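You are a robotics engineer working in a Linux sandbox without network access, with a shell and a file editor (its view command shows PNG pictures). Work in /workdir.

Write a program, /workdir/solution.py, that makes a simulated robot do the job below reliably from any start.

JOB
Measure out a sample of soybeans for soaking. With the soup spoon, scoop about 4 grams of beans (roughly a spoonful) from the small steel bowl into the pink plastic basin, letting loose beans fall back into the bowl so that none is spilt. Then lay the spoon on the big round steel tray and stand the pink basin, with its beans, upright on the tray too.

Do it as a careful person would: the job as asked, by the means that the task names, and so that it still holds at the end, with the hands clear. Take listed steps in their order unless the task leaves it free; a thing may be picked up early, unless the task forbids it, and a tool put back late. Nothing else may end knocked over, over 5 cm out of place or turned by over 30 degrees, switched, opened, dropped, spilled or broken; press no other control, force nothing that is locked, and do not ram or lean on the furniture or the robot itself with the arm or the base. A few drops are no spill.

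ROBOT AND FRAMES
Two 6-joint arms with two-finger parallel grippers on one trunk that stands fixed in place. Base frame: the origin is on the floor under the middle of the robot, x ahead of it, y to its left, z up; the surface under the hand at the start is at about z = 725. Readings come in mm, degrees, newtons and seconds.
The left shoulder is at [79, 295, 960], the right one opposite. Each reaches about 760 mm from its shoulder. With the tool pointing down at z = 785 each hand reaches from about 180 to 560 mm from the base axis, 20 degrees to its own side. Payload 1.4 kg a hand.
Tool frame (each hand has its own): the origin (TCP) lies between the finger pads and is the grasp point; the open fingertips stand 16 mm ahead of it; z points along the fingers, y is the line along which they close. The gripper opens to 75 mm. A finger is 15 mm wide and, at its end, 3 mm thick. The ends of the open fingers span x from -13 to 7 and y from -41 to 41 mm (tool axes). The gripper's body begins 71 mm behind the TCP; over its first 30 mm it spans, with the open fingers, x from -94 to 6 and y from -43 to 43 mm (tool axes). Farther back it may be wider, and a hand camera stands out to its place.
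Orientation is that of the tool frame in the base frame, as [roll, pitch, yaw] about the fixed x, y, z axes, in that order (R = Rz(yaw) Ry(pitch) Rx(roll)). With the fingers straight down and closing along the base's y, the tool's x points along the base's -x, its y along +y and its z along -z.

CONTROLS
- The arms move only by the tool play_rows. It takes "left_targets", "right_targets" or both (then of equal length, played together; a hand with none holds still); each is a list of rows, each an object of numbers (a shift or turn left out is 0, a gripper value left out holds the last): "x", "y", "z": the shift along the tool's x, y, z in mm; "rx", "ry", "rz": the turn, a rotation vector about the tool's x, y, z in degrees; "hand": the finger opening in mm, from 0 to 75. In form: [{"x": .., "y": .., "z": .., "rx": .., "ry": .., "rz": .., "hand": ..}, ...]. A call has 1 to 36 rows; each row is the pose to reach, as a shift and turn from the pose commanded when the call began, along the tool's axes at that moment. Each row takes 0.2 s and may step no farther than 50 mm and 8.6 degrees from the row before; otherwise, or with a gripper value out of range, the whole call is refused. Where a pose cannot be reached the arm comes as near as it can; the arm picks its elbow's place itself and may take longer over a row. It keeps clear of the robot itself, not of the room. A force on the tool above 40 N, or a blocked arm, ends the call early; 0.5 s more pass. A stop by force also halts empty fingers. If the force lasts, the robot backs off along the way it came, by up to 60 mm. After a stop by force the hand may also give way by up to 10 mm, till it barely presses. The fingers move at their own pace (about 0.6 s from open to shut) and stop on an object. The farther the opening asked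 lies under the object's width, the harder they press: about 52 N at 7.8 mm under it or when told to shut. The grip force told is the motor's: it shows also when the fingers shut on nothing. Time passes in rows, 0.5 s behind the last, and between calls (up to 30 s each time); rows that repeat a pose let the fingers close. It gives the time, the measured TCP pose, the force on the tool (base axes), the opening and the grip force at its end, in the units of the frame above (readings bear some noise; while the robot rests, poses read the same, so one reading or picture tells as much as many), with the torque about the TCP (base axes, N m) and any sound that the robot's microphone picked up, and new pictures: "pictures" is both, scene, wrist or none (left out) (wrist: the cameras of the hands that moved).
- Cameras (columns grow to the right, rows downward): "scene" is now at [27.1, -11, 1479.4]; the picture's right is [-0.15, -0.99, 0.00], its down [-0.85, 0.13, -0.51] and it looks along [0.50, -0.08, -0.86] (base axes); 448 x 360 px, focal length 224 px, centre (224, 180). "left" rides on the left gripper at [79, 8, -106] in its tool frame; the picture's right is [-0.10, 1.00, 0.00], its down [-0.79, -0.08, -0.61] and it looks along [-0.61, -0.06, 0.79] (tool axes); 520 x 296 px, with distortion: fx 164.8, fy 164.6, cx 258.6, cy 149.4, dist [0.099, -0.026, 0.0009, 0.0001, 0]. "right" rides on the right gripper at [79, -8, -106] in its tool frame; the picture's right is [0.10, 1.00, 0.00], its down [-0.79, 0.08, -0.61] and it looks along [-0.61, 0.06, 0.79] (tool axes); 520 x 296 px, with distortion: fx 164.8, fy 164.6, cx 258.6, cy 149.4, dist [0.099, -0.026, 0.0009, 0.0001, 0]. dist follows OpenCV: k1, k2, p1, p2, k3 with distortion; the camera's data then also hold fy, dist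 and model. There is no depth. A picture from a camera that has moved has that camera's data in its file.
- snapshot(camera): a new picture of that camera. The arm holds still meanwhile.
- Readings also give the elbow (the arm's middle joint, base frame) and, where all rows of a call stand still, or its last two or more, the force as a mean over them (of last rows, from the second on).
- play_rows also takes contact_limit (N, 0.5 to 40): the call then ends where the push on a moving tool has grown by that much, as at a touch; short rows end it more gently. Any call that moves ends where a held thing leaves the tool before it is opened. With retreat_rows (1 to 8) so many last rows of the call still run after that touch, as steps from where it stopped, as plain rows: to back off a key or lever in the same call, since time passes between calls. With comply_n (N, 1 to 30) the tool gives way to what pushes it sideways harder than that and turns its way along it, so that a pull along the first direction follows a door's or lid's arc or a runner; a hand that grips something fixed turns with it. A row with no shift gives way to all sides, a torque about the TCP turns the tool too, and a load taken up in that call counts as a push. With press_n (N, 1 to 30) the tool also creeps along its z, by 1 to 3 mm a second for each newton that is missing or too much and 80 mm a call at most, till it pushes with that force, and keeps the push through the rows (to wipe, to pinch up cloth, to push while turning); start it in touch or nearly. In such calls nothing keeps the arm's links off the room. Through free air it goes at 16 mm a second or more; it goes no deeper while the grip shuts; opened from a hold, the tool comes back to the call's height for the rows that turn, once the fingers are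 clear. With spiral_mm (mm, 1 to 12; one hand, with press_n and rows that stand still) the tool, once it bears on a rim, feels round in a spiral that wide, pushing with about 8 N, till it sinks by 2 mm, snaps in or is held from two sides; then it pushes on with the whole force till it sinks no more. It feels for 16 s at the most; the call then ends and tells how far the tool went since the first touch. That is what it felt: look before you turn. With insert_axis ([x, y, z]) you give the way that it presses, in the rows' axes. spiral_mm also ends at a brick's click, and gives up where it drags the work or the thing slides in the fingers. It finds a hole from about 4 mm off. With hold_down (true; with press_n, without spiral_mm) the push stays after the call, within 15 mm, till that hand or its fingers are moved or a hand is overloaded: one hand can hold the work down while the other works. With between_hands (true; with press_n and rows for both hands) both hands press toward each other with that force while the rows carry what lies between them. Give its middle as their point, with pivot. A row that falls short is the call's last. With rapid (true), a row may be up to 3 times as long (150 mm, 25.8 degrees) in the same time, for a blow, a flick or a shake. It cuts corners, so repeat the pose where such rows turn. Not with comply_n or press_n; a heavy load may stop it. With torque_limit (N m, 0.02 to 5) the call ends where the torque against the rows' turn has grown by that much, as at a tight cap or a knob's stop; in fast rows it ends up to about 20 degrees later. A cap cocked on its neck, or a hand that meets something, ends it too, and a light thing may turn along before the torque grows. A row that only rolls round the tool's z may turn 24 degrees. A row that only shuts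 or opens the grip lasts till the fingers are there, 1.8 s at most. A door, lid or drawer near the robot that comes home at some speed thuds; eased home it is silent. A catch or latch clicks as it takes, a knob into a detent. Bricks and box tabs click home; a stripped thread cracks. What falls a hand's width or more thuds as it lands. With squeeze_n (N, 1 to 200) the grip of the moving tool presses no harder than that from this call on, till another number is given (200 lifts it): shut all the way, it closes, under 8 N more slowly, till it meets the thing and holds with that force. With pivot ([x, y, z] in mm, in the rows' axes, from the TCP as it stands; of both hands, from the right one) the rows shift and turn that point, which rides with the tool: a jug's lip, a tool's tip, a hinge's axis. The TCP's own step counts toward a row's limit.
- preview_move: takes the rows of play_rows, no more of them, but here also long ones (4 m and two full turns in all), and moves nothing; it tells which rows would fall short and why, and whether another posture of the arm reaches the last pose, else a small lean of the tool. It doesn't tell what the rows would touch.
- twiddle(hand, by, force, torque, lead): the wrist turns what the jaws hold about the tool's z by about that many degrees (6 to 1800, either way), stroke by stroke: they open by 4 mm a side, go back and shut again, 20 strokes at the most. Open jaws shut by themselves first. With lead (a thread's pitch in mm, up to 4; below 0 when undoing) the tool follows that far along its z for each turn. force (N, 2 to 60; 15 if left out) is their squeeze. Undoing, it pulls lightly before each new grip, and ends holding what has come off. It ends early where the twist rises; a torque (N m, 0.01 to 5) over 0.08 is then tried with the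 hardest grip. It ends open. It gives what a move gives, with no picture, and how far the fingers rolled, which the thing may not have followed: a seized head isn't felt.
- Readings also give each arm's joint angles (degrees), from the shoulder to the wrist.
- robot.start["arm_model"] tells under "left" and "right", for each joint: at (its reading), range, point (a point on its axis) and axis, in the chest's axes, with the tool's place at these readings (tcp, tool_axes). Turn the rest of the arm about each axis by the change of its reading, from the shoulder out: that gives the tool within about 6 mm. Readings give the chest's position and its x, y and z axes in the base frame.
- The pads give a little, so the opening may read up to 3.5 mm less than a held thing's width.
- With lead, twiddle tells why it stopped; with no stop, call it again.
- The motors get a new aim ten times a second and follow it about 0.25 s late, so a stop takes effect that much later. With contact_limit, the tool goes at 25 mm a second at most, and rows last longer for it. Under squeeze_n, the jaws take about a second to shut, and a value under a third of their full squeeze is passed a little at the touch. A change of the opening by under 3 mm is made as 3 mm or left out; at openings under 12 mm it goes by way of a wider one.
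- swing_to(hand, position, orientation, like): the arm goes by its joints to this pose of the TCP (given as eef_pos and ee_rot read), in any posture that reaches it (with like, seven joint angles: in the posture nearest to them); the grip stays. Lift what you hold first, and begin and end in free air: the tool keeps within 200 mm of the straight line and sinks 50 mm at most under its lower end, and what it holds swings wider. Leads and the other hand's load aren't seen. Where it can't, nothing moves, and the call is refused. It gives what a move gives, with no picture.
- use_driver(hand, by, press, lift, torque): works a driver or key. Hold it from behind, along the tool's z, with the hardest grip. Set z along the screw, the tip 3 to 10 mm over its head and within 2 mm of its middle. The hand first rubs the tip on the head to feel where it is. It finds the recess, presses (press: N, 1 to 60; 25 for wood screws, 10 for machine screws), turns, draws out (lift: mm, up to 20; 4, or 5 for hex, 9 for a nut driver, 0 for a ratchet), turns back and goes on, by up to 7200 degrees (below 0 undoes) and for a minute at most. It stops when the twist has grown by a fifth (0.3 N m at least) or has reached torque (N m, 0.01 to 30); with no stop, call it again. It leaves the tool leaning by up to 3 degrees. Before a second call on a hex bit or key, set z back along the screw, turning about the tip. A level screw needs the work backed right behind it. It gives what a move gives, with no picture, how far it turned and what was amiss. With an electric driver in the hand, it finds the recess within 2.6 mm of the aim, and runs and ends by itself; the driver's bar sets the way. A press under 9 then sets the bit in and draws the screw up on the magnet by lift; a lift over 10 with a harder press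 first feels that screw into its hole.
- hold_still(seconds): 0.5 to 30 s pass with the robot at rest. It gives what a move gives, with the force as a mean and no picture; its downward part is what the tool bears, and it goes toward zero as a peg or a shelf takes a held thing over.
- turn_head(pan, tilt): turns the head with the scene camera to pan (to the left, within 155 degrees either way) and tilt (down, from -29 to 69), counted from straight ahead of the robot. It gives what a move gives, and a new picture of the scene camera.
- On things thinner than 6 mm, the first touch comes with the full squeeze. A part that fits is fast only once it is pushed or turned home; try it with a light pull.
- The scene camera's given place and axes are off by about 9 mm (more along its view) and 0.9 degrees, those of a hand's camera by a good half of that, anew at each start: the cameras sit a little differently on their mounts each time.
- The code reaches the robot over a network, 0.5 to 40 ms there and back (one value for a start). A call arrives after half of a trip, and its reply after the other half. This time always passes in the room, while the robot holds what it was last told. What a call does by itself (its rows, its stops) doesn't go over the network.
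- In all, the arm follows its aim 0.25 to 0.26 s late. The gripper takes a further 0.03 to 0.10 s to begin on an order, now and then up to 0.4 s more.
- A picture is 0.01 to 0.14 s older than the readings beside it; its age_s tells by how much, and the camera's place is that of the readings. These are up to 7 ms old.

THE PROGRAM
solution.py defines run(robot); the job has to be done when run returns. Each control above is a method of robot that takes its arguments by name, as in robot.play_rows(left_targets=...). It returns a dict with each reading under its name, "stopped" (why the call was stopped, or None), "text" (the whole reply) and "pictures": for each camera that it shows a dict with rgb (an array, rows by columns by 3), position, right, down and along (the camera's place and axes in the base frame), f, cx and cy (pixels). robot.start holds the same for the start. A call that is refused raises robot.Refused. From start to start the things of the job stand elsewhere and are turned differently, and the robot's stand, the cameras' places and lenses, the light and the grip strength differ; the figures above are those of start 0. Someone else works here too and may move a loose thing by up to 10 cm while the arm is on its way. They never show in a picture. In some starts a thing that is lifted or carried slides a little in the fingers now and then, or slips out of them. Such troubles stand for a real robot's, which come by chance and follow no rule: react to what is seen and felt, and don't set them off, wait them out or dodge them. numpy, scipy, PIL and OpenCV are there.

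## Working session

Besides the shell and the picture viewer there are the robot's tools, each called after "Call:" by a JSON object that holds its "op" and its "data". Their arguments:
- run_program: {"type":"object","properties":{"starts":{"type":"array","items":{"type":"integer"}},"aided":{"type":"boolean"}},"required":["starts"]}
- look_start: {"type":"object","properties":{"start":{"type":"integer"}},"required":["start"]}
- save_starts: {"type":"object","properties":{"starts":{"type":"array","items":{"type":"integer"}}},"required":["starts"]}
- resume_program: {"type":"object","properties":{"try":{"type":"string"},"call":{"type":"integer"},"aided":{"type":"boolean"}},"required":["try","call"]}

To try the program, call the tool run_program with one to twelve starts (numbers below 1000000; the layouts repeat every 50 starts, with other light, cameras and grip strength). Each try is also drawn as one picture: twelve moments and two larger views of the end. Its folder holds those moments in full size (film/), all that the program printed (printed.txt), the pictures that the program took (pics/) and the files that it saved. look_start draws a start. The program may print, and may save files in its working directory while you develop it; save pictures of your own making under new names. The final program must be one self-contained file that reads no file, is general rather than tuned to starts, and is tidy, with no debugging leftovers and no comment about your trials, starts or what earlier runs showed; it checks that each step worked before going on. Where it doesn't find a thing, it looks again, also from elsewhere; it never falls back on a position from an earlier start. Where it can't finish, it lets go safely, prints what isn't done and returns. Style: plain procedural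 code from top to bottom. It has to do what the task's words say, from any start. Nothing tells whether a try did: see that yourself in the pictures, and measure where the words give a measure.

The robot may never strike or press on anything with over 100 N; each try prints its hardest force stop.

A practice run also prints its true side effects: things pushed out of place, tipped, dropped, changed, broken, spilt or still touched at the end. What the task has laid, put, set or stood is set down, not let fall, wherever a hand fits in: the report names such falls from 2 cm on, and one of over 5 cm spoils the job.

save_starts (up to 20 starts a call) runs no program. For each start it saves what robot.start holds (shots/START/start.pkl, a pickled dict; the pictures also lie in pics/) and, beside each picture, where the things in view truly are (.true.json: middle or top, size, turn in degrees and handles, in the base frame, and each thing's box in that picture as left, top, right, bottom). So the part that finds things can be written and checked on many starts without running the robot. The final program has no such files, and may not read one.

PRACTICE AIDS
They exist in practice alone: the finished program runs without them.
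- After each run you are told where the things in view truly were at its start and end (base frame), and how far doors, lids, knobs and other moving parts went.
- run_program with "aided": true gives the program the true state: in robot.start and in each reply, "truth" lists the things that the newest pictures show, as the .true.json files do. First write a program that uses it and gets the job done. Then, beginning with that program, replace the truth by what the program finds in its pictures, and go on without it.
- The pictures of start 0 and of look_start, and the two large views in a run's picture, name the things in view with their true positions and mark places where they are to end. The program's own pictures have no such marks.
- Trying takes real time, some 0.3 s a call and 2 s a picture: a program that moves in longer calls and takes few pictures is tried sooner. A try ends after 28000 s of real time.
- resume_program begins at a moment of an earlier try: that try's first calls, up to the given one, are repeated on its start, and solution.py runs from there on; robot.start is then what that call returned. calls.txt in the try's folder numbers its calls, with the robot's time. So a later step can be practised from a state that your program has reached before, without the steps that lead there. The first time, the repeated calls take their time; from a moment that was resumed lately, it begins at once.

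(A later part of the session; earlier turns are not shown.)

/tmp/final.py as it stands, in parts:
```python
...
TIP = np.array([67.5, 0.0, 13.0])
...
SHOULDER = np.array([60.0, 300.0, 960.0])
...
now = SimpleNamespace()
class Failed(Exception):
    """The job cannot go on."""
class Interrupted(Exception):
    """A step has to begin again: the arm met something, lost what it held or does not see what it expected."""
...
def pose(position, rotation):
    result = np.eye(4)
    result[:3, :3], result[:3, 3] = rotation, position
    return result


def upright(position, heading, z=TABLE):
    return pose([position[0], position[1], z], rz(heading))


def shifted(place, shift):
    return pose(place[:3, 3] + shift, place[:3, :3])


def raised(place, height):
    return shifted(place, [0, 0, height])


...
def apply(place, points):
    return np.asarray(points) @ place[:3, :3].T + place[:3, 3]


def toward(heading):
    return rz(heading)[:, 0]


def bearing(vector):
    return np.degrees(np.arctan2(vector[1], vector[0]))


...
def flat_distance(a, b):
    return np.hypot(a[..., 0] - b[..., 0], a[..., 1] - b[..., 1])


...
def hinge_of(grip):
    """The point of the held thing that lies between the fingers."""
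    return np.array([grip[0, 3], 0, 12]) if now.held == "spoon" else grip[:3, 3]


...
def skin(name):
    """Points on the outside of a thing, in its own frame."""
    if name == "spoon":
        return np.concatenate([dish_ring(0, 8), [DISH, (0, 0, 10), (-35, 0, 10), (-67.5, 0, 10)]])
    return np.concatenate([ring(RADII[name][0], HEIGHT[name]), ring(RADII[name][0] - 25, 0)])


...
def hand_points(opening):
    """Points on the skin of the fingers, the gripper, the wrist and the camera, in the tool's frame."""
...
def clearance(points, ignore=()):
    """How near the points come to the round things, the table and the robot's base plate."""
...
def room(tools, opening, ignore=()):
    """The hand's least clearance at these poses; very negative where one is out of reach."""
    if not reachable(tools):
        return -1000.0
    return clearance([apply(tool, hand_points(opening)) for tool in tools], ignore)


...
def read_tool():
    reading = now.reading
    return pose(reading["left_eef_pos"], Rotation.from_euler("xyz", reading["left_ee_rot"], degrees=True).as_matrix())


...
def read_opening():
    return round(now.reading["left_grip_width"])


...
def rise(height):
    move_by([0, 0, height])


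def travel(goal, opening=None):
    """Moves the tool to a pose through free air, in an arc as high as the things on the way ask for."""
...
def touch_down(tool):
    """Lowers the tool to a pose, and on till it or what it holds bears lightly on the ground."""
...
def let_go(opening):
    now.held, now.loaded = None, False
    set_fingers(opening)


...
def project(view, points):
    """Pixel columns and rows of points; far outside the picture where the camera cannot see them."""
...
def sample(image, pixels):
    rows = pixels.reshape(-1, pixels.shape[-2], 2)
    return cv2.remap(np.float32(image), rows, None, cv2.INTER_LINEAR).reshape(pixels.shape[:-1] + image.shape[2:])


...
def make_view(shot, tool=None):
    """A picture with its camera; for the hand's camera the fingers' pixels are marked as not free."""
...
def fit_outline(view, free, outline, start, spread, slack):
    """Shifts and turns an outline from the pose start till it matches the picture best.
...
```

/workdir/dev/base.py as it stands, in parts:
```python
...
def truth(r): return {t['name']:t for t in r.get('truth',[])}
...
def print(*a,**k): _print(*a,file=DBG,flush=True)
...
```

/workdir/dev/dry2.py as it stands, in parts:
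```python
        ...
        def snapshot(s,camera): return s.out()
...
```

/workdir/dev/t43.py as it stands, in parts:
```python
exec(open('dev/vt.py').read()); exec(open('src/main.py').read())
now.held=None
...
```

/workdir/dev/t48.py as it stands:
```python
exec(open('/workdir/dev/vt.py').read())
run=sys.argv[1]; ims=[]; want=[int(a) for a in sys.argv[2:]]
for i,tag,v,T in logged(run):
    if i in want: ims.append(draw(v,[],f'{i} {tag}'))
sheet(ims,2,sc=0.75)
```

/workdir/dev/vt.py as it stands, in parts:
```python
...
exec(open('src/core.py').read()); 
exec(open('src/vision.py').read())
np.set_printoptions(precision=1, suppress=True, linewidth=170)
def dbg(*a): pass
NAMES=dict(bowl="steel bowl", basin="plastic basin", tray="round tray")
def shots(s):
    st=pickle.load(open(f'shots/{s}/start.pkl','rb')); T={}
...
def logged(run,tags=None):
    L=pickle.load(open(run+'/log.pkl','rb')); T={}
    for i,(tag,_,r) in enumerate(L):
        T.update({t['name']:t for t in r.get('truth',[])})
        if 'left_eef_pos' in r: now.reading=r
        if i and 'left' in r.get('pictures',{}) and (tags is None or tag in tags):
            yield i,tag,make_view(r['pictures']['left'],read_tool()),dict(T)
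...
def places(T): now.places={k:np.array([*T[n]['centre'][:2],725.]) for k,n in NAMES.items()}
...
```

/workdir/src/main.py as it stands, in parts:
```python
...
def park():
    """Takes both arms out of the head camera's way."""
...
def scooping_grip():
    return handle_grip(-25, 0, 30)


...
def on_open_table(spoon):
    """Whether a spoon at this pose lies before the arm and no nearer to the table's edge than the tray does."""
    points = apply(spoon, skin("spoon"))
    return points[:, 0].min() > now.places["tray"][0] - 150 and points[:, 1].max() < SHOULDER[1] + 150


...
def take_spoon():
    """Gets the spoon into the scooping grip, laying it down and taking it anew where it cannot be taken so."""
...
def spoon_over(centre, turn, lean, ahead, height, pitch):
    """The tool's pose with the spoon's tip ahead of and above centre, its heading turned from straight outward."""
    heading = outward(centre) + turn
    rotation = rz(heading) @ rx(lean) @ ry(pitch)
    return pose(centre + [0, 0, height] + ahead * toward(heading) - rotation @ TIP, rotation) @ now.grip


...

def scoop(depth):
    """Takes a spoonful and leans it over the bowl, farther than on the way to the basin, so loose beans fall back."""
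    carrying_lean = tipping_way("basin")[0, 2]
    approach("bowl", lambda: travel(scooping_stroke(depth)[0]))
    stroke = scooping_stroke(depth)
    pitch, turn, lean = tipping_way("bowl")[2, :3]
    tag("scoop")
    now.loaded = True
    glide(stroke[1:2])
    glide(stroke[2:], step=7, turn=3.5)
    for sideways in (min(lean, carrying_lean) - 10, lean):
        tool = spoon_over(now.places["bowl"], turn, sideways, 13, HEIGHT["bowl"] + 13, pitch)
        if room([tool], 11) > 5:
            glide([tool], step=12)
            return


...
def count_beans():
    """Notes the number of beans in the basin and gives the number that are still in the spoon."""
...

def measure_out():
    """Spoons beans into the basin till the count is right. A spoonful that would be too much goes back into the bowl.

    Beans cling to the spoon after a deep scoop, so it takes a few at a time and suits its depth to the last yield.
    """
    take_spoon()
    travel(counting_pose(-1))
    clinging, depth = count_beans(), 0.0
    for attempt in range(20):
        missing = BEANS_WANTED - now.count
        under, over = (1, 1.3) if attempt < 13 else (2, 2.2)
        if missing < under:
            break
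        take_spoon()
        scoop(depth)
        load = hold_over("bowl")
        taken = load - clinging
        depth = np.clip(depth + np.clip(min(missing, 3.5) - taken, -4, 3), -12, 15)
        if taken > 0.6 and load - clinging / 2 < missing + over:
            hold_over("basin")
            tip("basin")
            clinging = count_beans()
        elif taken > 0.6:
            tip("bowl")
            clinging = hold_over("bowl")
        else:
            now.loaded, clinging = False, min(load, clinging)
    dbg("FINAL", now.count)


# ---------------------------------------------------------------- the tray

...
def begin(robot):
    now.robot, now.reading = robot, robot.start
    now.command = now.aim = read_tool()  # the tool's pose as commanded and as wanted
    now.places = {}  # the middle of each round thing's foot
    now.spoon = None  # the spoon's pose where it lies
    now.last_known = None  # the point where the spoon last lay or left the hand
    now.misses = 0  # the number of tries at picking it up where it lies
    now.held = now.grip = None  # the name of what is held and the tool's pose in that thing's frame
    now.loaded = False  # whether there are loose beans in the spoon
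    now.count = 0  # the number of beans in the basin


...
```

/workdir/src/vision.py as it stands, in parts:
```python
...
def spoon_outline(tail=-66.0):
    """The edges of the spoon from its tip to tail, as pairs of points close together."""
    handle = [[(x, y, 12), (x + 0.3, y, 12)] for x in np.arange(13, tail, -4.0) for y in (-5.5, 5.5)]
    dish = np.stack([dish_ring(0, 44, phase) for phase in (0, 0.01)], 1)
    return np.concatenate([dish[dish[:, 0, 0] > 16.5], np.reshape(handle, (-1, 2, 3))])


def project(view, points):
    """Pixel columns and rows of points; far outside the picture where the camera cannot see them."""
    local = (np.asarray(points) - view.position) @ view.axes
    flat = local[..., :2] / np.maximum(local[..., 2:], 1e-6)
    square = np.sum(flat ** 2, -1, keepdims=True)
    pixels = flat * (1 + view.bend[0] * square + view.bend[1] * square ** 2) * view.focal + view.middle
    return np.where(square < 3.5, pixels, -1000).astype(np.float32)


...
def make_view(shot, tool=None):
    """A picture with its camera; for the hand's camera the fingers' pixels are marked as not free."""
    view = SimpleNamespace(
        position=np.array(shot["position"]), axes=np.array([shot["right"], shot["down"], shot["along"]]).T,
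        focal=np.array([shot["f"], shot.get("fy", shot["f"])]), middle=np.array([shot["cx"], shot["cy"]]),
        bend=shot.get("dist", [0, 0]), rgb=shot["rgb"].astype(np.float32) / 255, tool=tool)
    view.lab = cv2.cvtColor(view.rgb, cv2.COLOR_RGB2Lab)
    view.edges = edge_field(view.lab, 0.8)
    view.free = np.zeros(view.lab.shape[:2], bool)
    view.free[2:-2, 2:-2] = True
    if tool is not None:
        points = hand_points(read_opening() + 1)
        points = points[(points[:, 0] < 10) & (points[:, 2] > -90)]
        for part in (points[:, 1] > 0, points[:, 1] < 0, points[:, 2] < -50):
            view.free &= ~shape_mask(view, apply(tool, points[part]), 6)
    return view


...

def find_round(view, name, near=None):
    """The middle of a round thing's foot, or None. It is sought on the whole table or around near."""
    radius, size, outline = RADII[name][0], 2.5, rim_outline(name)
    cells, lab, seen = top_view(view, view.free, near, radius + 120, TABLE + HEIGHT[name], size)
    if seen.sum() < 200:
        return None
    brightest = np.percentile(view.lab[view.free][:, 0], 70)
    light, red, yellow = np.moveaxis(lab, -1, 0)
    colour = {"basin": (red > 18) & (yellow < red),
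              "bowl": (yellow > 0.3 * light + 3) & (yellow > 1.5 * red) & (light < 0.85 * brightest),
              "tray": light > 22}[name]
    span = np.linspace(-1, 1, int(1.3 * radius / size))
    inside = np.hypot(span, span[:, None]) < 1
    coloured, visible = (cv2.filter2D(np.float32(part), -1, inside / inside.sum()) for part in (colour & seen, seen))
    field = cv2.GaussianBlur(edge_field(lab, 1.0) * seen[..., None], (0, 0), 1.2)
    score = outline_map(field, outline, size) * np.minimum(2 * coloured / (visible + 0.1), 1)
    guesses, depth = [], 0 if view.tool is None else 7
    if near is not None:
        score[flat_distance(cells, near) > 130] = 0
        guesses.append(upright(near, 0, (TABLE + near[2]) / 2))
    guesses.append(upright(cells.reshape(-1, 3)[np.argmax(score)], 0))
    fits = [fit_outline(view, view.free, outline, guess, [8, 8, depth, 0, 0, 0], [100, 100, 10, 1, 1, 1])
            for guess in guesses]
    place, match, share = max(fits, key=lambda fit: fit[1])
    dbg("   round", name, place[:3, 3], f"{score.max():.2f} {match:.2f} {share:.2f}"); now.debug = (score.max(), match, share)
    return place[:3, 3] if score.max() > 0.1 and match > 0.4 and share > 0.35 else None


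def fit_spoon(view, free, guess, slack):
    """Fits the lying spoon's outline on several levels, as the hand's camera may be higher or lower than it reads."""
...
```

View /workdir/dev/m0.png

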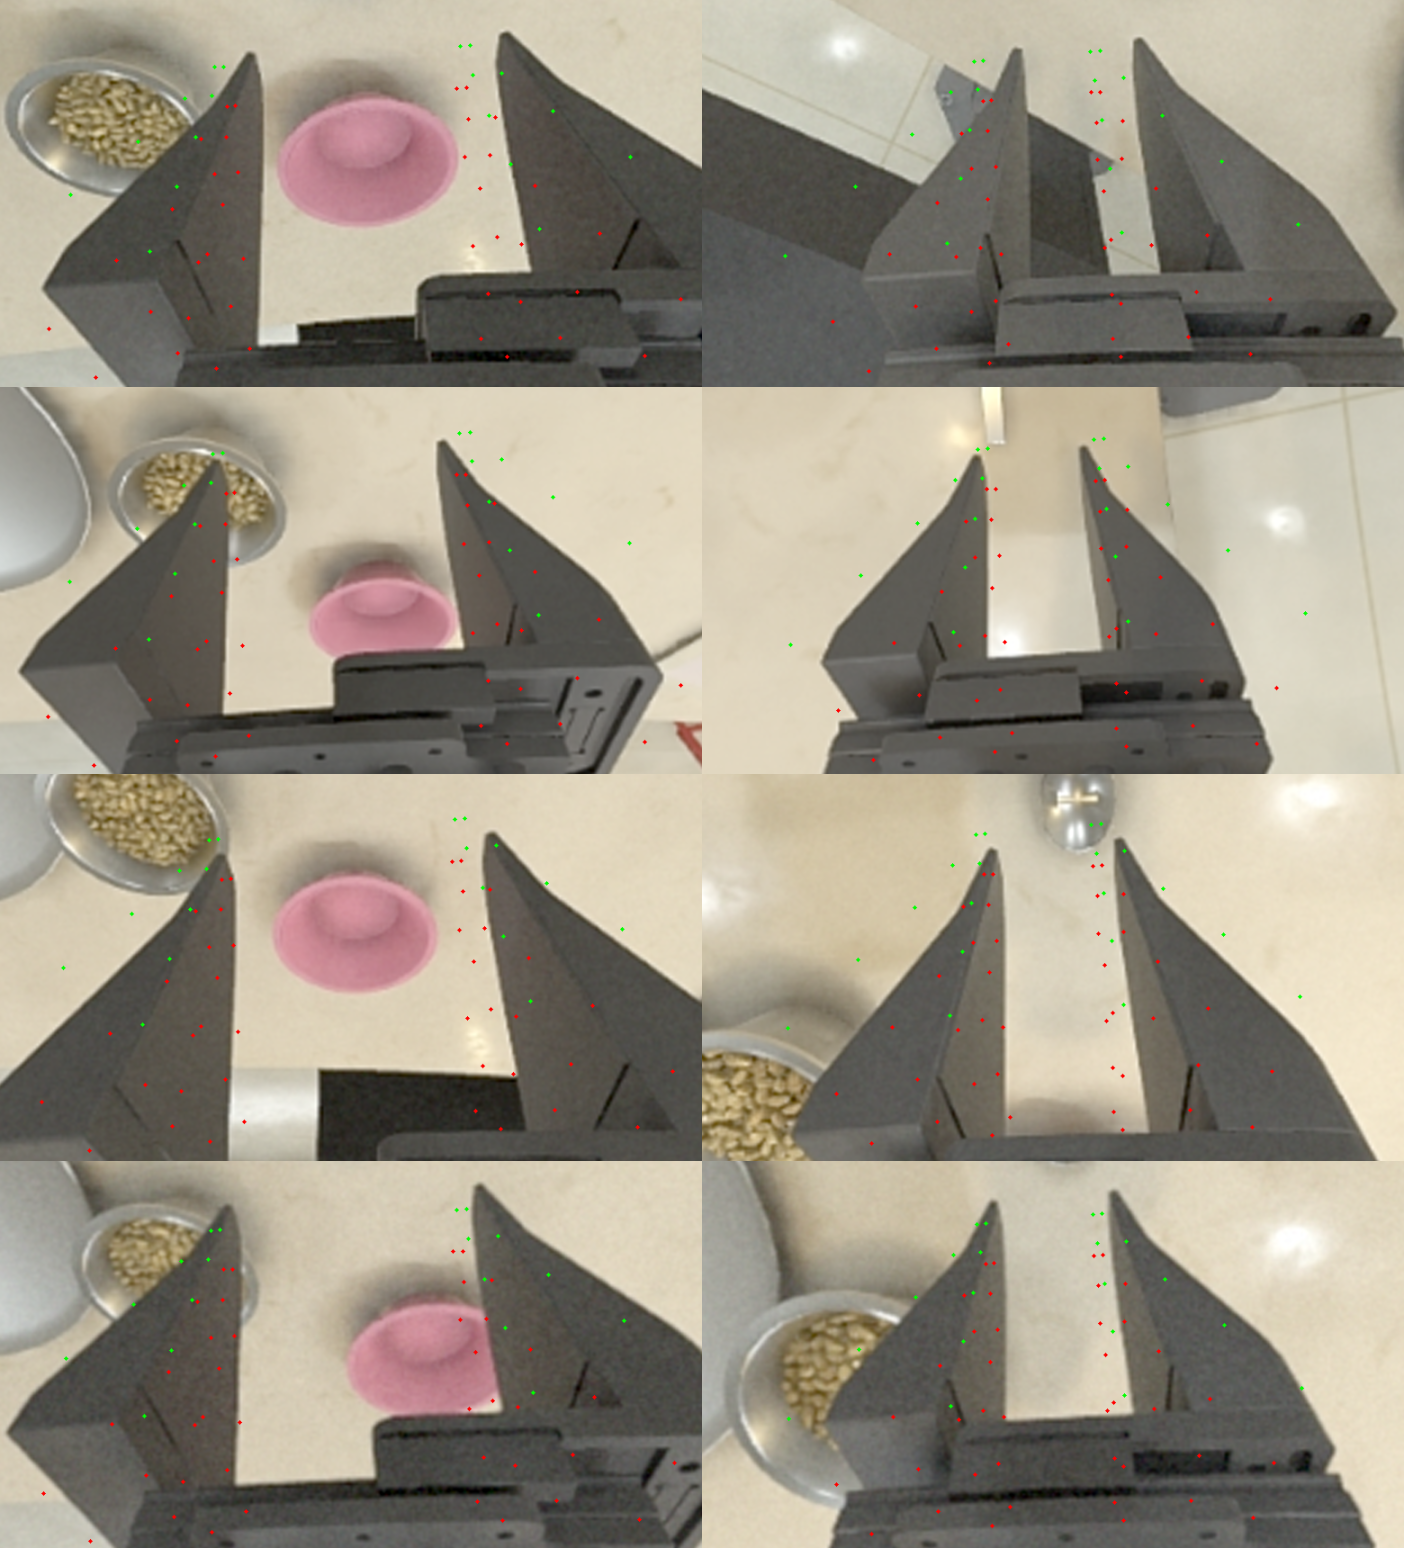

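```bash
cd /workdir && cat > dev/f2.py <<'E'
exec(open('/workdir/dev/vt.py').read())
S={}
for run in sorted(glob.glob('runs/0*')):
    s=int(run.split('start')[1])
    if s in S: continue
    try: L=pickle.load(open(run+'/log.pkl','rb'))
    except Exception: continue
    if L[0][2].get('time_s',1)!=0 or 'left' not in L[0][2].get('pictures',{}): continue
    now.reading=L[0][2]; items=[(L[0][2]['pictures']['left'],read_tool(),now.reading['left_grip_width'])]
    for tag,_,r in L[1:]:
        if 'left_eef_pos' in r: now.reading=r
        if tag=='hover' and 'left' in r.get('pictures',{}): items.append((r['pictures']['left'],read_tool(),now.reading['left_grip_width'])); break
    S[s]=items
for d in glob.glob('shots/*/start.pkl'):
    s=int(d.split('/')[1])
    if s not in S:
        st=pickle.load(open(d,'rb')); now.reading=st; S[s]=[(st['pictures']['left'],read_tool(),st['left_grip_width'])]
pickle.dump(S,open('dev/fingers.pkl','wb')); print(len(S),sum(len(v)>1 for v in S.values()))
print(set((round(v[0][0]['f'],1),round(v[0][0]['cx'],1)) for v in S.values()))
C=np.array([(np.linalg.inv(v[0][1])@np.r_[v[0][0]['position'],1])[:3] for v in S.values()]); print(C.mean(0),C.std(0))
# first guess of the corners by mirror stereo in one picture
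shot,tool,o=S[509][0]; now.reading={'left_grip_width':o}; v=make_view(shot,tool)
from scipy.optimize import least_squares
px=lambda x,y:np.array([(x/0.9+400-1.5)/3,((y-387)/0.9+330-1.5)/3])
for name,l,r in (('tip',(216,460),(442,440)),('kink',(193,498),(478,492)),('in1',(229,495),(438,470))):
    f=lambda p:np.r_[project(v,apply(tool,[p[0],-(o/2+p[1]),p[2]]))-px(*l),project(v,apply(tool,[p[0],o/2+p[1],p[2]]))-px(*r)].astype(float)
    q=least_squares(f,[0,0,0.],diff_step=1e-2,x_scale=10); print(name,q.x,q.fun)
E
python3 -W ignore dev/f2.py
```

```text
116 73
{(164.8, 258.6)}
[  79.4    7.8 -105.8] [0.4 0.4 0.2]
tip [0. 0. 0.] [ 0.3 14.5 10.4 14.4]
kink [0. 0. 0.] [ 8.8  0.4 -3.  -4.8]
in1 [0. 0. 0.] [-4.5  1.5 11.8  3.3]
```

```bash
cd /workdir && cat > dev/f3.py <<'E'
exec(open('/workdir/dev/vt.py').read())
from scipy.optimize import least_squares
S=pickle.load(open('dev/fingers.pkl','rb'))
V={}
for s,items in S.items():
    V[s]=[]
    for shot,tool,o in items:
        now.reading={'left_grip_width':o}; v=make_view(shot,tool); v.o=o
        v.C=(np.linalg.inv(tool)@np.r_[v.position,1])[:3]; v.A=tool[:3,:3].T@v.axes; V[s].append(v)
def proj(v,P,d=np.zeros(3)):
    l=(np.asarray(P,float)+d-v.C)@v.A; f=l[...,:2]/l[...,2:]; q=(f**2).sum(-1,keepdims=True)
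    return f*(1+v.bend[0]*q+v.bend[1]*q*q)*v.focal+v.middle
if __name__=='__main__':
    v=V[509][0]; o=v.o
    px=lambda x,y:np.array([(x/0.9+400-1.5)/3,((y-387)/0.9+330-1.5)/3])
    for name,l,r in (('tip',(216,460),(442,440)),('kink',(193,498),(478,492)),('in1',(229,495),(438,470)),('corner',(38,640),(600,587)),('corner2',(21,671),(661,676))):
        f=lambda p:np.r_[proj(v,[p[0],-(o/2+p[1]),p[2]],[0,p[3],0])-px(*l),proj(v,[p[0],o/2+p[1],p[2]],[0,p[3],0])-px(*r),0.5*(p[1]-dict(tip=1.5,kink=7,in1=0,corner=30,corner2=32)[name])]
        q=least_squares(f,[0,0,0.,0]); print(name,q.x,q.fun)
E
python3 -W ignore dev/f3.py
```

```text
tip [-1.8  1.5 25.3 -4.9] [-0.  -0.2  0.   0.2 -0. ]
kink [-6.   7.   5.1 -3.2] [ 0.2  3.1 -0.2 -3.  -0. ]
in1 [-13.9  -0.   22.9  -4.5] [-0.1 -1.5  0.1  1.5 -0. ]
corner [ -9.4  30.  -35.9  -8.5] [-0.3 -3.1  0.1  2.9 -0. ]
corner2 [-13.1  32.  -49.2  -4.1] [ 0.7  7.8 -0.2 -7.2  0. ]
```

```bash
cd /workdir && cat > dev/f4.py <<'E'
__name__='x'
exec(open('/workdir/dev/f3.py').read())
from scipy.sparse import lil_matrix
M=np.array([[2,3.5,13],[0,8,-2],[-5,28,-36],[-13,0,10],[-70,0,-35.]])
SEG=[(0,1,5),(1,2,16),(3,4,16)]
def pts(M,o):
    out=[]
    for side in(-1,1):
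        for a,b,n in SEG:
            t=np.linspace(0.08,0.92,n)[:,None]; P=M[a]+(M[b]-M[a])*t; Q=P+0.01*(M[b]-M[a])
            out.append(np.stack([P,Q],1)*[1,side,1]+[0,side*o/2,0])
    return np.concatenate(out)
def free(v):
    f=np.zeros(v.lab.shape[:2],bool); f[2:-2,2:-2]=True; return f
keys=sorted(V); D={}
def coarse(M):
    for s in keys:
        v=V[s][0]; P,m,_=fit_outline(v,free(v),pts(M,v.o),v.tool,[6,6,6,0,0,0],[40,40,40,1,1,1]); D[s]=(np.linalg.inv(v.tool)@P)[:3,3]; v.m=m
    A=np.array([D[s] for s in keys]); print('coarse',A.mean(0),A.std(0),np.percentile([V[s][0].m for s in keys],[0,5,50,100]).round(2).tolist())
def edges(v,M,d,reach):
    p=proj(v,pts(M,v.o),d); t=p[:,1]-p[:,0]; n=np.c_[-t[:,1],t[:,0]]/np.linalg.norm(t,axis=1)[:,None]
    k=np.arange(-reach-2,reach+2.01,0.25); g=sample(v.rgb.mean(-1),(p[:,0,None]+n[:,None]*k[:,None]).astype(np.float32))
    gr=np.abs(ndimage.gaussian_filter1d(g,2,axis=1,order=1))[:,8:-8]; j=gr.argmax(1); kk=k[8:-8]
    w=np.clip(gr-0.6*gr.max(1,keepdims=True),0,None); c=(w*kk).sum(1)/w.sum(1)
    ok=(np.abs(g[:,0]-g[:,-1])>0.25)&(j>0)&(j<gr.shape[1]-1)
    return p[:,0]+n*c[:,None],n,ok
FREE=[(0,0),(0,1),(1,0),(1,1),(1,2),(2,0),(2,1),(3,0),(4,0)]
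coarse(M)
for it,reach in enumerate((3,2.5,2,2)):
    obs=[(k,v,*edges(v,M,D[s],reach)) for k,s in enumerate(keys) for v in V[s]]
    def unpack(x):
        N=M.copy()
        for (a,b),val in zip(FREE,x): N[a,b]=val
        return N,x[len(FREE):].reshape(-1,3)
    def res(x):
        N,d=unpack(x); r=[((proj(v,pts(N,v.o)[:,0],d[k])-e)*n).sum(1)[ok] for k,v,e,n,ok in obs]
        return np.concatenate(r+[(d/np.array([6,5,6])*0.5).ravel(),3*d.mean(0),0.05*(x[:len(FREE)]-[M[a,b] for a,b in FREE])])
    x0=np.r_[[M[a,b] for a,b in FREE],np.array([D[s] for s in keys]).ravel()]
    for _ in range(4):
        r=res(x0); J=np.zeros((len(r),len(x0))); nf=len(FREE)
        for j in range(nf): x=x0.copy(); x[j]+=1e-3; J[:,j]=(res(x)-r)/1e-3
        owner=np.concatenate([np.full(ok.sum(),k) for k,v,e,n,ok in obs]); no=len(owner)
        for c in range(3):
            x=x0.copy(); x[nf+c::3]+=1e-3; dr=(res(x)-r)/1e-3
            J[np.arange(no),nf+3*owner+c]=dr[:no]
            J[no+3*np.arange(len(keys))+c,nf+3*np.arange(len(keys))+c]=0.5/[6,5,6][c]; J[no+3*len(keys)+c,nf+c::3]=3/len(keys)
        w=np.ones(len(r)); w[:no]=1/np.sqrt(1+(r[:no]/0.5)**2)
        x0=x0-np.linalg.lstsq(J*w[:,None],r*w,rcond=None)[0]
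    M,d=unpack(x0); D=dict(zip(keys,d)); print(it,M.round(1).tolist(),'rms',np.median(np.abs(r[:no])).round(3).tolist(),d.mean(0),d.std(0))
fine=dict(D); coarse(M); E=np.array([D[s]-fine[s] for s in keys]); print('coarse-fine',E.mean(0),E.std(0),np.abs(E).max(0))
d=np.array([fine[s] for s in keys]); print('in camera axes sd',(d@V[keys[0]][0].A).std(0),np.abs(d@V[keys[0]][0].A).max(0)); print({s:fine[s].round(1).tolist() for s in(503,509,500,431)})
pickle.dump((M,fine),open('dev/fingermodel.pkl','wb'))
E
time python3 -W ignore dev/f4.py
```

```text
coarse [  5.6  -0.2 -11. ] [4.3 3.5 5.7] [0.64, 0.67, 0.71, 0.76]
0 [[6.8, 2.0, 13.0], [5.9, 7.5, -12.0], [8.0, 15.0, -36.0], [-8.0, 0.0, 10.0], [-31.4, 0.0, -35.0]] rms 0.228 [ 0.  -0.1  0. ] [4.2 3.5 5.3]
1 [[5.8, 3.0, 13.0], [5.5, 7.6, -11.0], [5.6, 17.8, -36.0], [-11.6, 0.0, 10.0], [-38.0, 0.0, -35.0]] rms 0.172 [-0.  -0.2  0. ] [4.3 3.5 5.5]
2 [[5.9, 2.9, 13.0], [5.7, 7.4, -11.3], [5.4, 18.1, -36.0], [-11.9, 0.0, 10.0], [-40.0, 0.0, -35.0]] rms 0.192 [-0.  -0.1  0. ] [4.3 3.5 5.4]
3 [[5.9, 2.9, 13.0], [5.8, 7.4, -11.4], [5.5, 18.0, -36.0], [-11.9, 0.0, 10.0], [-40.4, 0.0, -35.0]] rms 0.195 [-0.  -0.1  0. ] [4.3 3.5 5.3]
coarse [ 0.2  0.1 -1.1] [4.2 3.5 5.2] [0.79, 0.84, 0.87, 0.9]
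coarse-fine [ 0.2  0.2 -1.1] [0.5 0.2 1.5] [1.5 0.8 4.7]
in camera axes sd [3.5 3.1 6.1] [10.4  8.7 15.7]
{503: [4.4, 10.9, 1.0], 509: [-7.1, -4.5, 9.5], 500: [3.2, 5.2, -13.0], 431: [7.2, 4.9, 1.9]}
real	0m26.988s
user	0m28.417s
sys	0m1.639s
```

```bash
cd /workdir && python3 - <<'E'
s=open('src/vision.py').read()
s=s.replace('''def project(view, points):''','''def finger_outline(opening):
    """The edges of both fingers against the ground as the hand's camera sees them, as pairs of points."""
    edges = [((6, 3, 13), (6, 7.4, -11.4)), ((6, 7.4, -11.4), (5.5, 18, -36)), ((-12, 0, 10), (-40.4, 0, -35))]
    pairs = np.concatenate([np.stack([np.linspace(start, end, 12), np.linspace(start, end, 12)
                                      + 0.01 * np.subtract(end, start)], 1)[1:-1] for start, end in edges])
    return np.concatenate([(pairs + [0, opening / 2, 0]) * [1, side, 1] for side in (-1, 1)])


def project(view, points):''')
open('src/vision.py','w').write(s)
E
cat > dev/f5.py <<'E'
__name__='x'
exec(open('/workdir/dev/f3.py').read())
M,fine=pickle.load(open('dev/fingermodel.pkl','rb'))
for k in (0,1):
  R=[[],[],[]]
  for s in V:
    if len(V[s])<=k: continue
    v=V[s][k]; f=np.ones(v.lab.shape[:2],bool); P=v.tool
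    for j,sp in enumerate((7,3,3)):
        P,m,_=fit_outline(v,f,finger_outline(v.o),P,[sp,sp,sp,0,0,0],[100,100,100,1,1,1]); R[j].append([*((np.linalg.inv(v.tool)@P)[:3,3]-fine[s]),m*10])
  for r in R: r=np.array(r); print(k,r.mean(0),r.std(0),np.abs(r).max(0),r.min(0)[3])
E
python3 -W ignore dev/f5.py
```

```text
0 [-0.1  0.1 -1.1  8.7] [0.5 0.2 1.7 0.2] [1.9 0.9 5.3 9. ] 7.806882381439209
0 [-0.1  0.1 -1.1  8.7] [0.5 0.2 1.7 0.2] [1.9 0.9 5.3 9. ] 7.81287956237793
0 [-0.1  0.1 -1.1  8.7] [0.5 0.2 1.7 0.2] [1.9 0.9 5.3 9. ] 7.813930988311768
1 [ 1.   0.3 -2.4  8.5] [1.1 0.4 2.3 0.4] [2.9 1.7 7.  9. ] 6.112911701202393
1 [ 1.   0.3 -2.4  8.6] [1.1 0.4 2.3 0.4] [2.9 1.7 7.  9. ] 6.114235877990723
1 [ 1.   0.2 -2.4  8.6] [1.1 0.4 2.3 0.4] [2.9 1.7 7.  9. ] 6.115780353546143
```

```bash
cd /workdir && python3 - <<'E'
s=open('src/vision.py').read()
a=s.index('def finger_outline'); b=s.index('def project(view')
s=s[:a]+'''def finger_outline(opening):
    """The outer and inner edges of the fingers as the hand's camera sees them, as pairs of points close together."""
    edges = np.array([[(6, 3, 12), (6, 7.4, -12.5)], [(6, 7.4, -12.5), (5.5, 18, -37)], [(-12, 0, 9), (-40.4, 0, -36)]])
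    parts = np.linspace(0.1, 0.9, 10)[:, None, None] + [[0], [0.01]]
    pairs = np.concatenate([start + parts * (end - start) for start, end in edges]) + [0, opening / 2, 0]
    return np.concatenate([pairs, pairs * [1, -1, 1]])


'''+s[b:]
s=s.replace('''    if tool is not None:
        points = hand_points(read_opening() + 1)
''','''    if tool is not None:
        view.position = view.position + tool[:3, :3] @ now.camera_error
        points = hand_points(read_opening() + 1)
''')
s=s.replace('''def find_round(view''','''def calibrate(shot):
    """Notes how far the hand's camera sits off its given place, by where its picture shows the fingers."""
    view = make_view(shot, read_tool())
    place, match, _ = fit_outline(view, np.ones_like(view.free), finger_outline(read_opening()), view.tool,
                                  [7, 7, 7, 0, 0, 0], [100, 100, 100, 1, 1, 1])
    dbg("CALIB", (np.linalg.inv(view.tool) @ place)[:3, 3], f"{match:.2f}")
    if match > 0.6:
        now.camera_error = now.camera_error - (np.linalg.inv(view.tool) @ place)[:3, 3]


def find_round(view''')
open('src/vision.py','w').write(s)
s=open('src/main.py').read()
s=s.replace('''    now.places = {}  # the middle''','''    now.camera_error = np.zeros(3)  # how far the hand's camera sits off its given place, in the tool's frame
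    now.places = {}  # the middle''')
s=s.replace('''    try:
        park()
''','''    try:
        calibrate(robot.start["pictures"]["left"])
        park()
''')
open('src/main.py','w').write(s)
s=open('dev/vt.py').read()
s=s.replace("def dbg(*a): pass\n","def dbg(*a): pass\nnow.camera_error=np.zeros(3); CALIB=True\n")
s=s.replace("    L=pickle.load(open(run+'/log.pkl','rb')); T={}\n    for i,(tag,_,r) in enumerate(L):\n","    L=pickle.load(open(run+'/log.pkl','rb')); T={}\n    now.camera_error=np.zeros(3); now.reading=L[0][2]\n    if CALIB and 'left' in L[0][2].get('pictures',{}): calibrate(L[0][2]['pictures']['left'])\n    for i,(tag,_,r) in enumerate(L):\n")
open('dev/vt.py','w').write(s)
E
cat > dev/f6.py <<'E'
exec(open('/workdir/dev/vt.py').read())
exec(open('src/main.py').read())
def tag(t): pass
import re
out={True:[],False:[]}; near={True:[],False:[]}
for run in sorted(glob.glob('runs/03[1278]_*')):
    L=pickle.load(open(run+'/log.pkl','rb')); txt=open(run+'/dbg.txt').read()
    first=next((i for i,(t,_,r) in enumerate(L) if t=='at basin' and 'pictures' in r and r['pictures']),None)
    if first is None: first=20
    lifted=[i for i,(t,_,r) in enumerate(L[:first+1]) if t=='lifted' and r.get('pictures')][-1]
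    nr=[i for i,(t,_,r) in enumerate(L[:lifted]) if t=='near' and r.get('pictures')][-1]
    shut=[r for t,_,r in L[nr:lifted] if t=='grasp' and r.get('left_grip_width',99)<15][0]
    for CALIB in (False,True):
        for i,t,v,T in logged(run,('lifted','near')):
            if i==nr:
                m=re.search(r'\[%d\] snapshot.*\n(?:   round.*\n)*   confirm \[(.*)\]'%nr,txt); n=[float(x) for x in m.group(1).split()]
                P,mm,_=fit_spoon(v,v.free,upright(n,n[3]),[15,15,5,1,1,8]); now.reading=shut; tool=read_tool()
                near[CALIB].append([*(np.linalg.inv(P)@tool)[:3,3],mm*10])
            if i==lifted:
                now.held='spoon'; g=scooping_grip(); hinge=pose(hinge_of(g),np.eye(3)); start=v.tool@np.linalg.inv(g)@hinge
                fits=[fit_outline(v,v.free,spoon_outline(hinge[0,3])-hinge[:3,3],start@pose([0,y,0],np.eye(3)),[7,5,5,0,5,1.5],[25,25,25,1,10,3]) for y in(-6,0,6)]
                P,mm,_=max(fits,key=lambda f:f[1]); d=np.linalg.inv(start)@P
                out[CALIB].append([*d[:3,3],*Rotation.from_matrix(d[:3,:3]).as_rotvec(degrees=True)[1:],mm*10]); now.held=None
            if i>=lifted: break
for c in (False,True):
    a=np.array(out[c]); print('held',c,len(a),np.median(a,0),a.std(0)); a=np.array(near[c]); print('near',c,np.median(a,0),a.std(0))
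E
python3 -W ignore dev/f6.py
```

```text
held False 40 [-0.3  0.4  0.6  1.3 -0.5  7.5] [2.6 3.4 6.3 2.8 0.9 0.5]
near False [-24.4   0.8  18.    7.1] [1.2 4.1 5.7 0.5]
held True 40 [-0.6  0.5 -0.2  0.3 -0.5  7.5] [4.8 1.2 3.3 2.8 1.  0.5]
near True [-24.2  -0.3  18.3   7.1] [3.8 5.3 1.9 0.5]
```

```bash
cd /workdir && cat > dev/u1.py <<'E'
exec(open('/workdir/dev/vt.py').read())
ims=[]; ups=[]
for run in sorted(glob.glob('runs/03[45678]_*')):
    L=pickle.load(open(run+'/log.pkl','rb'))
    inv=[i for i,(t,_,r) in enumerate(L) if 'left' in r.get('pictures',{}) and any(s['name']=='soup spoon' and s['tilt']>120 for s in r.get('truth',[]))]
    if inv: print(run,[(i,L[i][0]) for i in inv][:9])
E
python3 -W ignore dev/u1.py; python3 -W ignore dev/t48.py runs/038_start509 31 52 34 55 18 62
```

```text
runs/035_start331 [(261, 'hover'), (264, 'near'), (271, 'lifted'), (281, 'hover'), (284, 'near'), (298, 'hover'), (301, 'near'), (308, 'lifted'), (317, 'hover')]
runs/035_start341 [(98, 'hover'), (100, 'slide'), (111, 'hover'), (114, 'near'), (122, 'lifted'), (131, 'hover'), (134, 'near'), (142, 'lifted'), (151, 'hover')]
runs/036_start326 [(148, 'survey'), (150, 'hover'), (152, 'slide'), (160, 'hover'), (163, 'near'), (171, 'lifted'), (180, 'hover'), (183, 'near'), (190, 'lifted')]
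runs/038_start509 [(52, 'hover'), (55, 'near'), (62, 'lifted'), (66, 'at basin'), (68, 'at bowl'), (73, 'at bowl'), (75, 'at bowl'), (80, 'at bowl'), (82, 'at bowl')]
```

View /workdir/dev/m0.png

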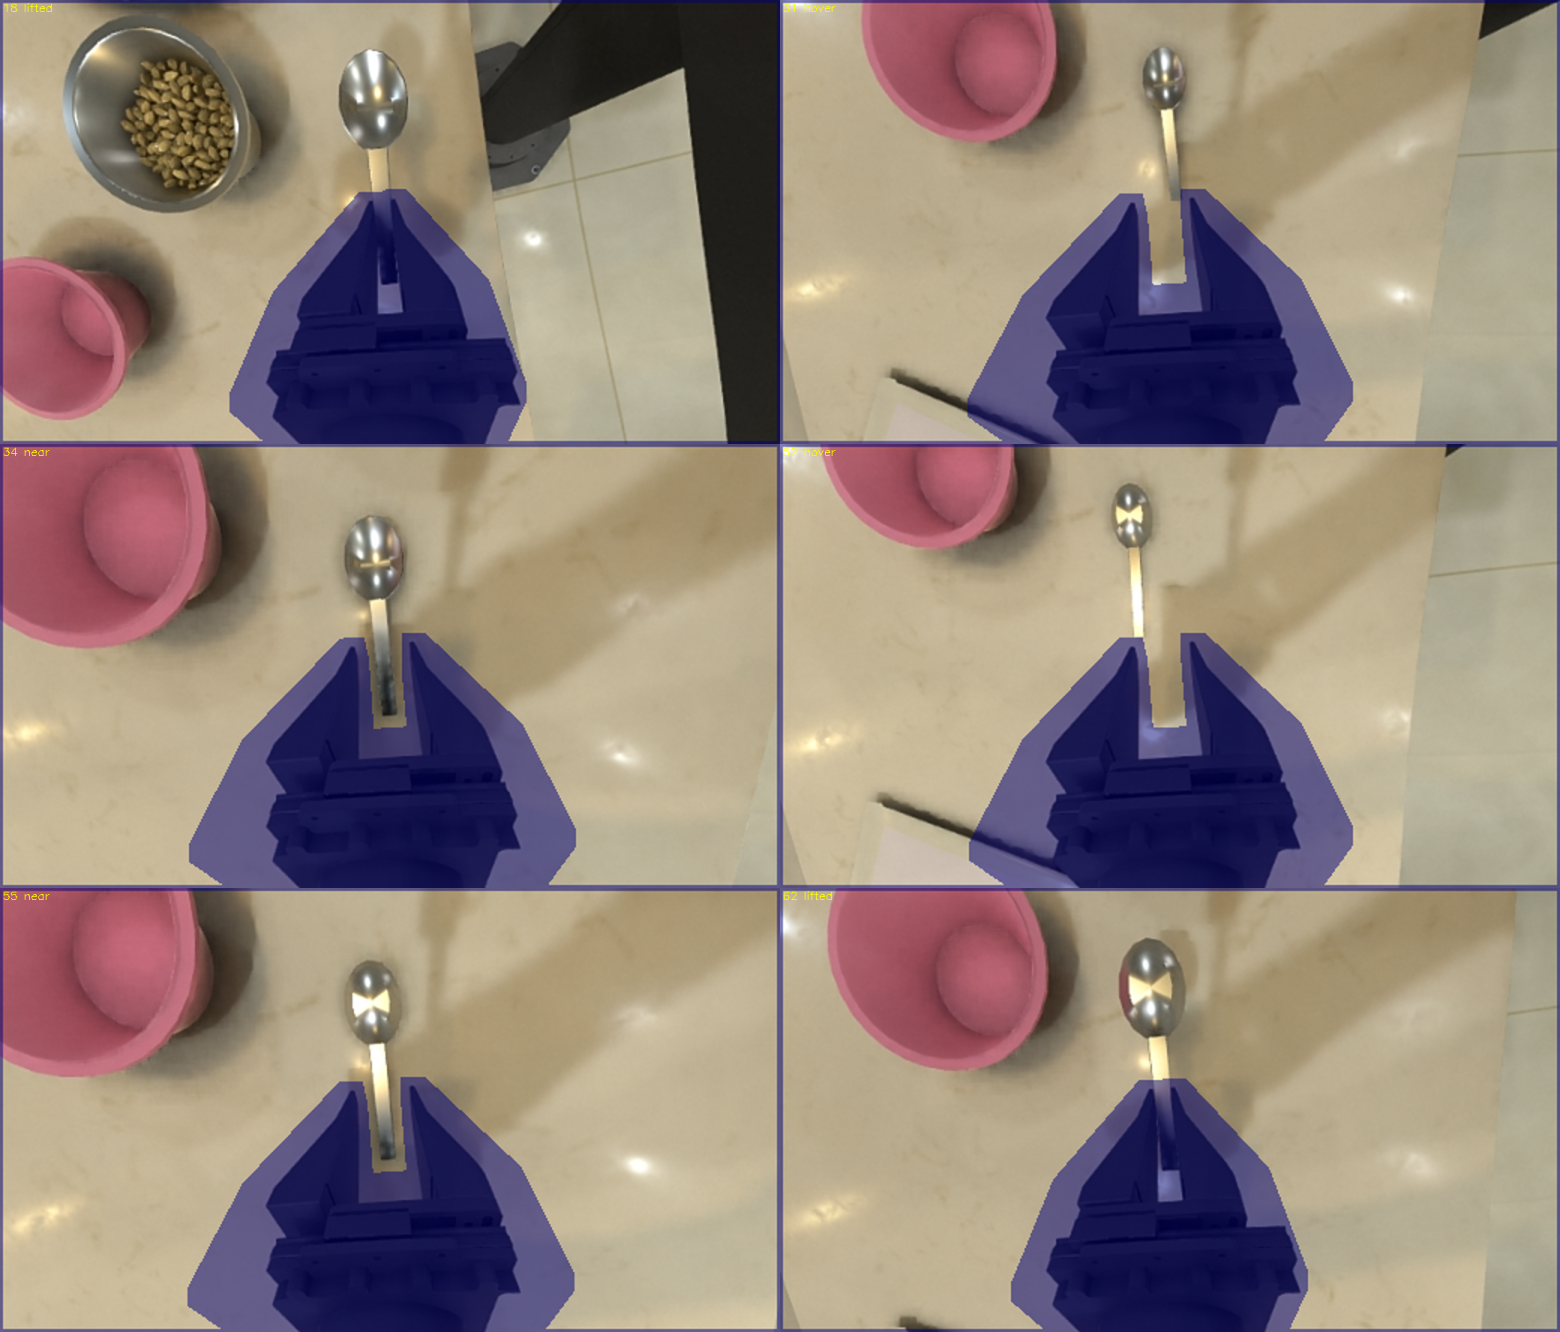

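```bash
cd /workdir && python3 - <<'E'
s=open('src/main.py').read()
s=s.replace('''def measure_out():
''','''def turn_spoon_over():
    """Stands the held spoon on its tip at a free place, a little past upright, and lets it lie over on its back."""
    options = []
    for distance, heading, turn in product(range(250, 520, 25), range(-50, 15, 5), range(90, 181, 10)):
        point = upright(SHOULDER + distance * toward(heading), 0)[:3, 3]
        tool = spoon_over(point, turn, 0, 0, 0, 100)
        spoon = upright(point + TIP[0] * toward(heading + turn), heading + turn + 180)
        least = min(room([raised(tool, height) for height in (-20, 90)], 34, ["table"]),
                    clearance(apply(spoon, skin("spoon")), ["table"]), 50)
        if least > 20 and on_open_table(shifted(spoon, [-40, 40, 0])):
            options.append((least - 0.05 * flat_distance(spoon[:3, 3], now.places["bowl"]), tool, spoon))
    if not options:
        raise Failed("the spoon takes up no beans")
    _, tool, spoon = max(options, key=lambda option: option[0])
    dbg("FLIP", _, tool[:3, 3], spoon[:3, 3], bearing(spoon[:3, 0]))
    tag("flip")
    travel(raised(tool, 70))
    touch_down(tool)
    now.spoon = spoon
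    let_go(34)
    rise(90)


def measure_out():
''')
s=s.replace('''        taken = load - clinging
        depth = np.clip(depth + np.clip(min(missing, 3.5) - taken, -4, 3), -12, 15)
''','''        taken = load - clinging
        depth = max(depth + np.clip(min(missing, 3.5) - taken, -4, 3), -12)
''')
s=s.replace("        scoop(depth)\n","        scoop(min(depth, 15))\n")
s=s.replace('''            now.loaded, clinging = False, min(load, clinging)
''','''            now.loaded, clinging = False, min(load, clinging)
            if depth > 20:
                turn_spoon_over()
                raise Interrupted("the spoon was upside down")
''')
open('src/main.py','w').write(s)
E
cat > dev/flip.py <<'E'


# practice only: turn the spoon over on purpose, several times, and then let the job go on with it upside down
_measure = measure_out; _n = [0]
def measure_out():
    while _n[0] < 3:
        take_spoon(); _n[0] += 1
        turn_spoon_over()
        s = now.robot.truth.get("soup spoon"); dbg("FLIPPED", _n[0], s["centre"], s["yaw"], s["tilt"])
    _measure()
E
sed -n '/^def measure_out/,/FINAL/p' src/main.py; sh dev/build.sh dev/flip.py; grep -n "start=\|pictures\|'start'" dev/dry3.py | cut -c1-220
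```

```text
def measure_out():
    """Spoons beans into the basin till the count is right. A spoonful that would be too much goes back into the bowl.

    Beans cling to the spoon after a deep scoop, so it takes a few at a time and suits its depth to the last yield.
    """
    take_spoon()
    travel(counting_pose(-1))
    clinging, depth = count_beans(), 0.0
    for attempt in range(20):
        missing = BEANS_WANTED - now.count
        under, over = (1, 1.3) if attempt < 13 else (2, 2.2)
        if missing < under:
            break
        take_spoon()
        scoop(min(depth, 15))
        load = hold_over("bowl")
        taken = load - clinging
        depth = max(depth + np.clip(min(missing, 3.5) - taken, -4, 3), -12)
        if taken > 0.6 and load - clinging / 2 < missing + over:
            hold_over("basin")
            tip("basin")
            clinging = count_beans()
        elif taken > 0.6:
            tip("bowl")
            clinging = hold_over("bowl")
        else:
            now.loaded, clinging = False, min(load, clinging)
            if depth > 20:
                turn_spoon_over()
                raise Interrupted("the spoon was upside down")
    dbg("FINAL", now.count)
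17:        start=st; T=np.eye(4); Refused=KeyError; w=75
28:            r['left_joint angles']=np.insert(s.q,2,0); r['time_s']=round(S.t,1); r['left_grip_width']=s.w; s.A=A; r['pictures']={}; return r
```

```bash
cd /workdir && python3 - <<'E'
s=open('src/main.py').read()
s=s.replace('''        depth = max(depth + np.clip(min(missing, 3.5) - taken, -4, 3), -12)
''','''        depth = np.clip(depth + np.clip(min(missing, 3.5) - taken, -4, 3), -12, 15)
        in_vain = in_vain + 1 if depth == 15 and taken <= 0.6 else 0
        if in_vain == 3:
            now.loaded = False
            turn_spoon_over()
            raise Interrupted("the spoon was upside down")
''')
s=s.replace("        scoop(min(depth, 15))\n","        scoop(depth)\n")
s=s.replace('''            if depth > 20:
                turn_spoon_over()
                raise Interrupted("the spoon was upside down")
''','')
s=s.replace("    clinging, depth = count_beans(), 0.0\n","    clinging, depth, in_vain = count_beans(), 0.0, 0\n")
s=s.replace('''so it takes a few at a time and suits its depth to the last yield.
''','''so it takes a few at a time and suits its depth to the last yield.
    A spoon that comes up empty even from the greatest depth has fallen upside down.
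''')
s=s.replace('''        if in_vain == 3:
            now.loaded = False
''','''        if in_vain == 3:
''')
s=s.replace("and lets it lie over on its back.","and lets it lie over that way.")
open('src/main.py','w').write(s)
E
sh dev/build.sh dev/flip.py; sed -n 10,62p dev/dry3.py | cut -c1-260
```

```text
JIT='jit' in sys.argv
for n in starts:
    os.chdir('/workdir'); st=pickle.load(open(f'shots/{n}/start.pkl','rb')); T={t['name']:t for c in('scene','left','right') for t in json.load(open(f'shots/{n}/pics/000_{c}.true.json'))['things']}
    os.makedirs(f'/tmp/dry{n}',exist_ok=True); os.chdir(f'/tmp/dry{n}'); g={}; exec(compile(src,'solution','exec'),g); now=g['now']; rng=np.random.default_rng(n+int(time.time()) if JIT else n)
    W={k:g['upright'](T[v]['centre'],0) for k,v in NAMES.items()}; W['spoon']=g['upright'](T['soup spoon']['centre'],T['soup spoon']['yaw']-90)
    S=NS(held=None,G=None,worst=(999,''),cover=0,t=0)
    class Rb:
        start=st; T=np.eye(4); Refused=KeyError; w=75
        def out(s):
            A=s.T.copy(); lo=g['apply'](A,g['hand_points'](11))[:,2].min()
            if S.held: lo=min(lo,g['apply'](A@np.linalg.inv(S.G),g['skin'](S.held))[:,2].min())
            if lo<725: A[2,3]+=725-lo
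            if S.held: W[S.held]=A@np.linalg.inv(S.G)
            r=dict(st); r['left_eef_pos']=A[:3,3].round(1); r['left_ee_rot']=Rot.from_matrix(A[:3,:3]).as_euler('xyz',degrees=True); q=g['joints_for'](A)
            if q is None:
                lo_,hi_=g['LOWEST'].copy(),g['HIGHEST'].copy(); g['LOWEST']-=3; g['HIGHEST']+=3; q=g['joints_for'](A); g['LOWEST'][:]=lo_; g['HIGHEST'][:]=hi_
            if q is not None: s.q=q
            else: print('  unreachable',g['_TAG'])
            r['left_joint angles']=np.insert(s.q,2,0); r['time_s']=round(S.t,1); r['left_grip_width']=s.w; s.A=A; r['pictures']={}; return r
        def swing_to(s,hand,position,orientation,like=None):
            if hand=='left': s.T=g['pose'](position,Rot.from_euler('xyz',orientation,degrees=True).as_matrix()); return s.out()
            return st
        def play_rows(s,left_targets=None,**k):
            S.t+=.5+.2*len(left_targets); T0=s.T; tag=g['_TAG'][0]
            for r in left_targets:
                s.T=T0@g['pose']([r['x'],r['y'],r['z']],Rot.from_rotvec([r['rx'],r['ry'],r['rz']],degrees=True).as_matrix())
                P=g['apply'](s.T,g['hand_points'](int(s.w)))
                ign=['table']+(['basin'] if tag in('pinch','near basin','stand','basin lifted') else [])
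                c=g['clearance'](P,ign)
                if S.held=='basin': c=min(c,g['clearance'](g['apply'](s.T@np.linalg.inv(S.G),g['skin']('basin')),ign+['tray']))
                S.worst=min(S.worst,(round(c),tag))
            if 'hand' in r:
                if r['hand']==0:
                    S.held='spoon' if np.linalg.norm(s.T[:3,3]-W['spoon'][:3,3])<60 else 'basin'; s.out.__func__; S.G=None; h=S.held; S.held=None; s.out(); S.held=h; S.G=np.linalg.inv(W[h])@s.A; s.w=11 if h=='spoon' else 2
                else:
                    if S.held: W[S.held]=g['upright'](W[S.held][:3,3],g['bearing'](W[S.held][:3,0]))
                    S.held=None; s.w=r['hand']
            return s.out()
    def look(c):
        S.t+=.5
        return NS(position=g['apply'](g['read_tool'](),[79,8,-106]),tool=g['read_tool'](),free=np.zeros(1,bool))
    noise=lambda s: np.r_[rng.normal(size=2)*s,0]*JIT
    g.update(look=look,shape_mask=lambda *a:np.zeros(1,bool),find_round=lambda v,k,near=None:np.r_[W[k][:2,3],725.]+noise(12 if near is None else 4),
      find_spoon=lambda v,near=None:g['upright'](W['spoon'][:3,3]+noise(12 if near is None else 3),g['bearing'](W['spoon'][:3,0])+noise(2)[0]),find_grip=lambda v:now.grip,confirm_spoon=lambda v,*a,**k:g["find_spoon"](v,1),beans_in_basin=lambda v:S.cover,beans_
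    tip0=g['tip']
    def tip(name): tip0(name); S.cover+=4*(name=='basin')
    g['tip']=tip
    out=[]; g['print']=lambda *a:out.append(' '.join(map(str,a))[:110]); t0=time.time()
    try: g['run'](Rb())
    except Exception as e: out.append('EXC '+repr(e)); os.system('tail -8 dbg.txt')
    d=open('dbg.txt').read().split('\n'); last=lambda k:([l for l in d if l.startswith(k)] or [''])[-1][len(k):]
    way=lambda k:(lambda w:(w[0],w[-1]))(eval(last('WAY '+k) or '[0]'))
    print(n,f"{S.t:.0f}s cpu{time.time()-t0:.0f}",S.worst,'relay',sum(l.startswith('SPOT') for l in d),'st',last('STROKE'),way('bowl'),way('basin'),'tray',last('TRAYSPOT').split(']')[-1][:4],'pinch',last('PINCH'),'h',last('ROUTE')[-8:-2],[l for l in d if l.sta
```

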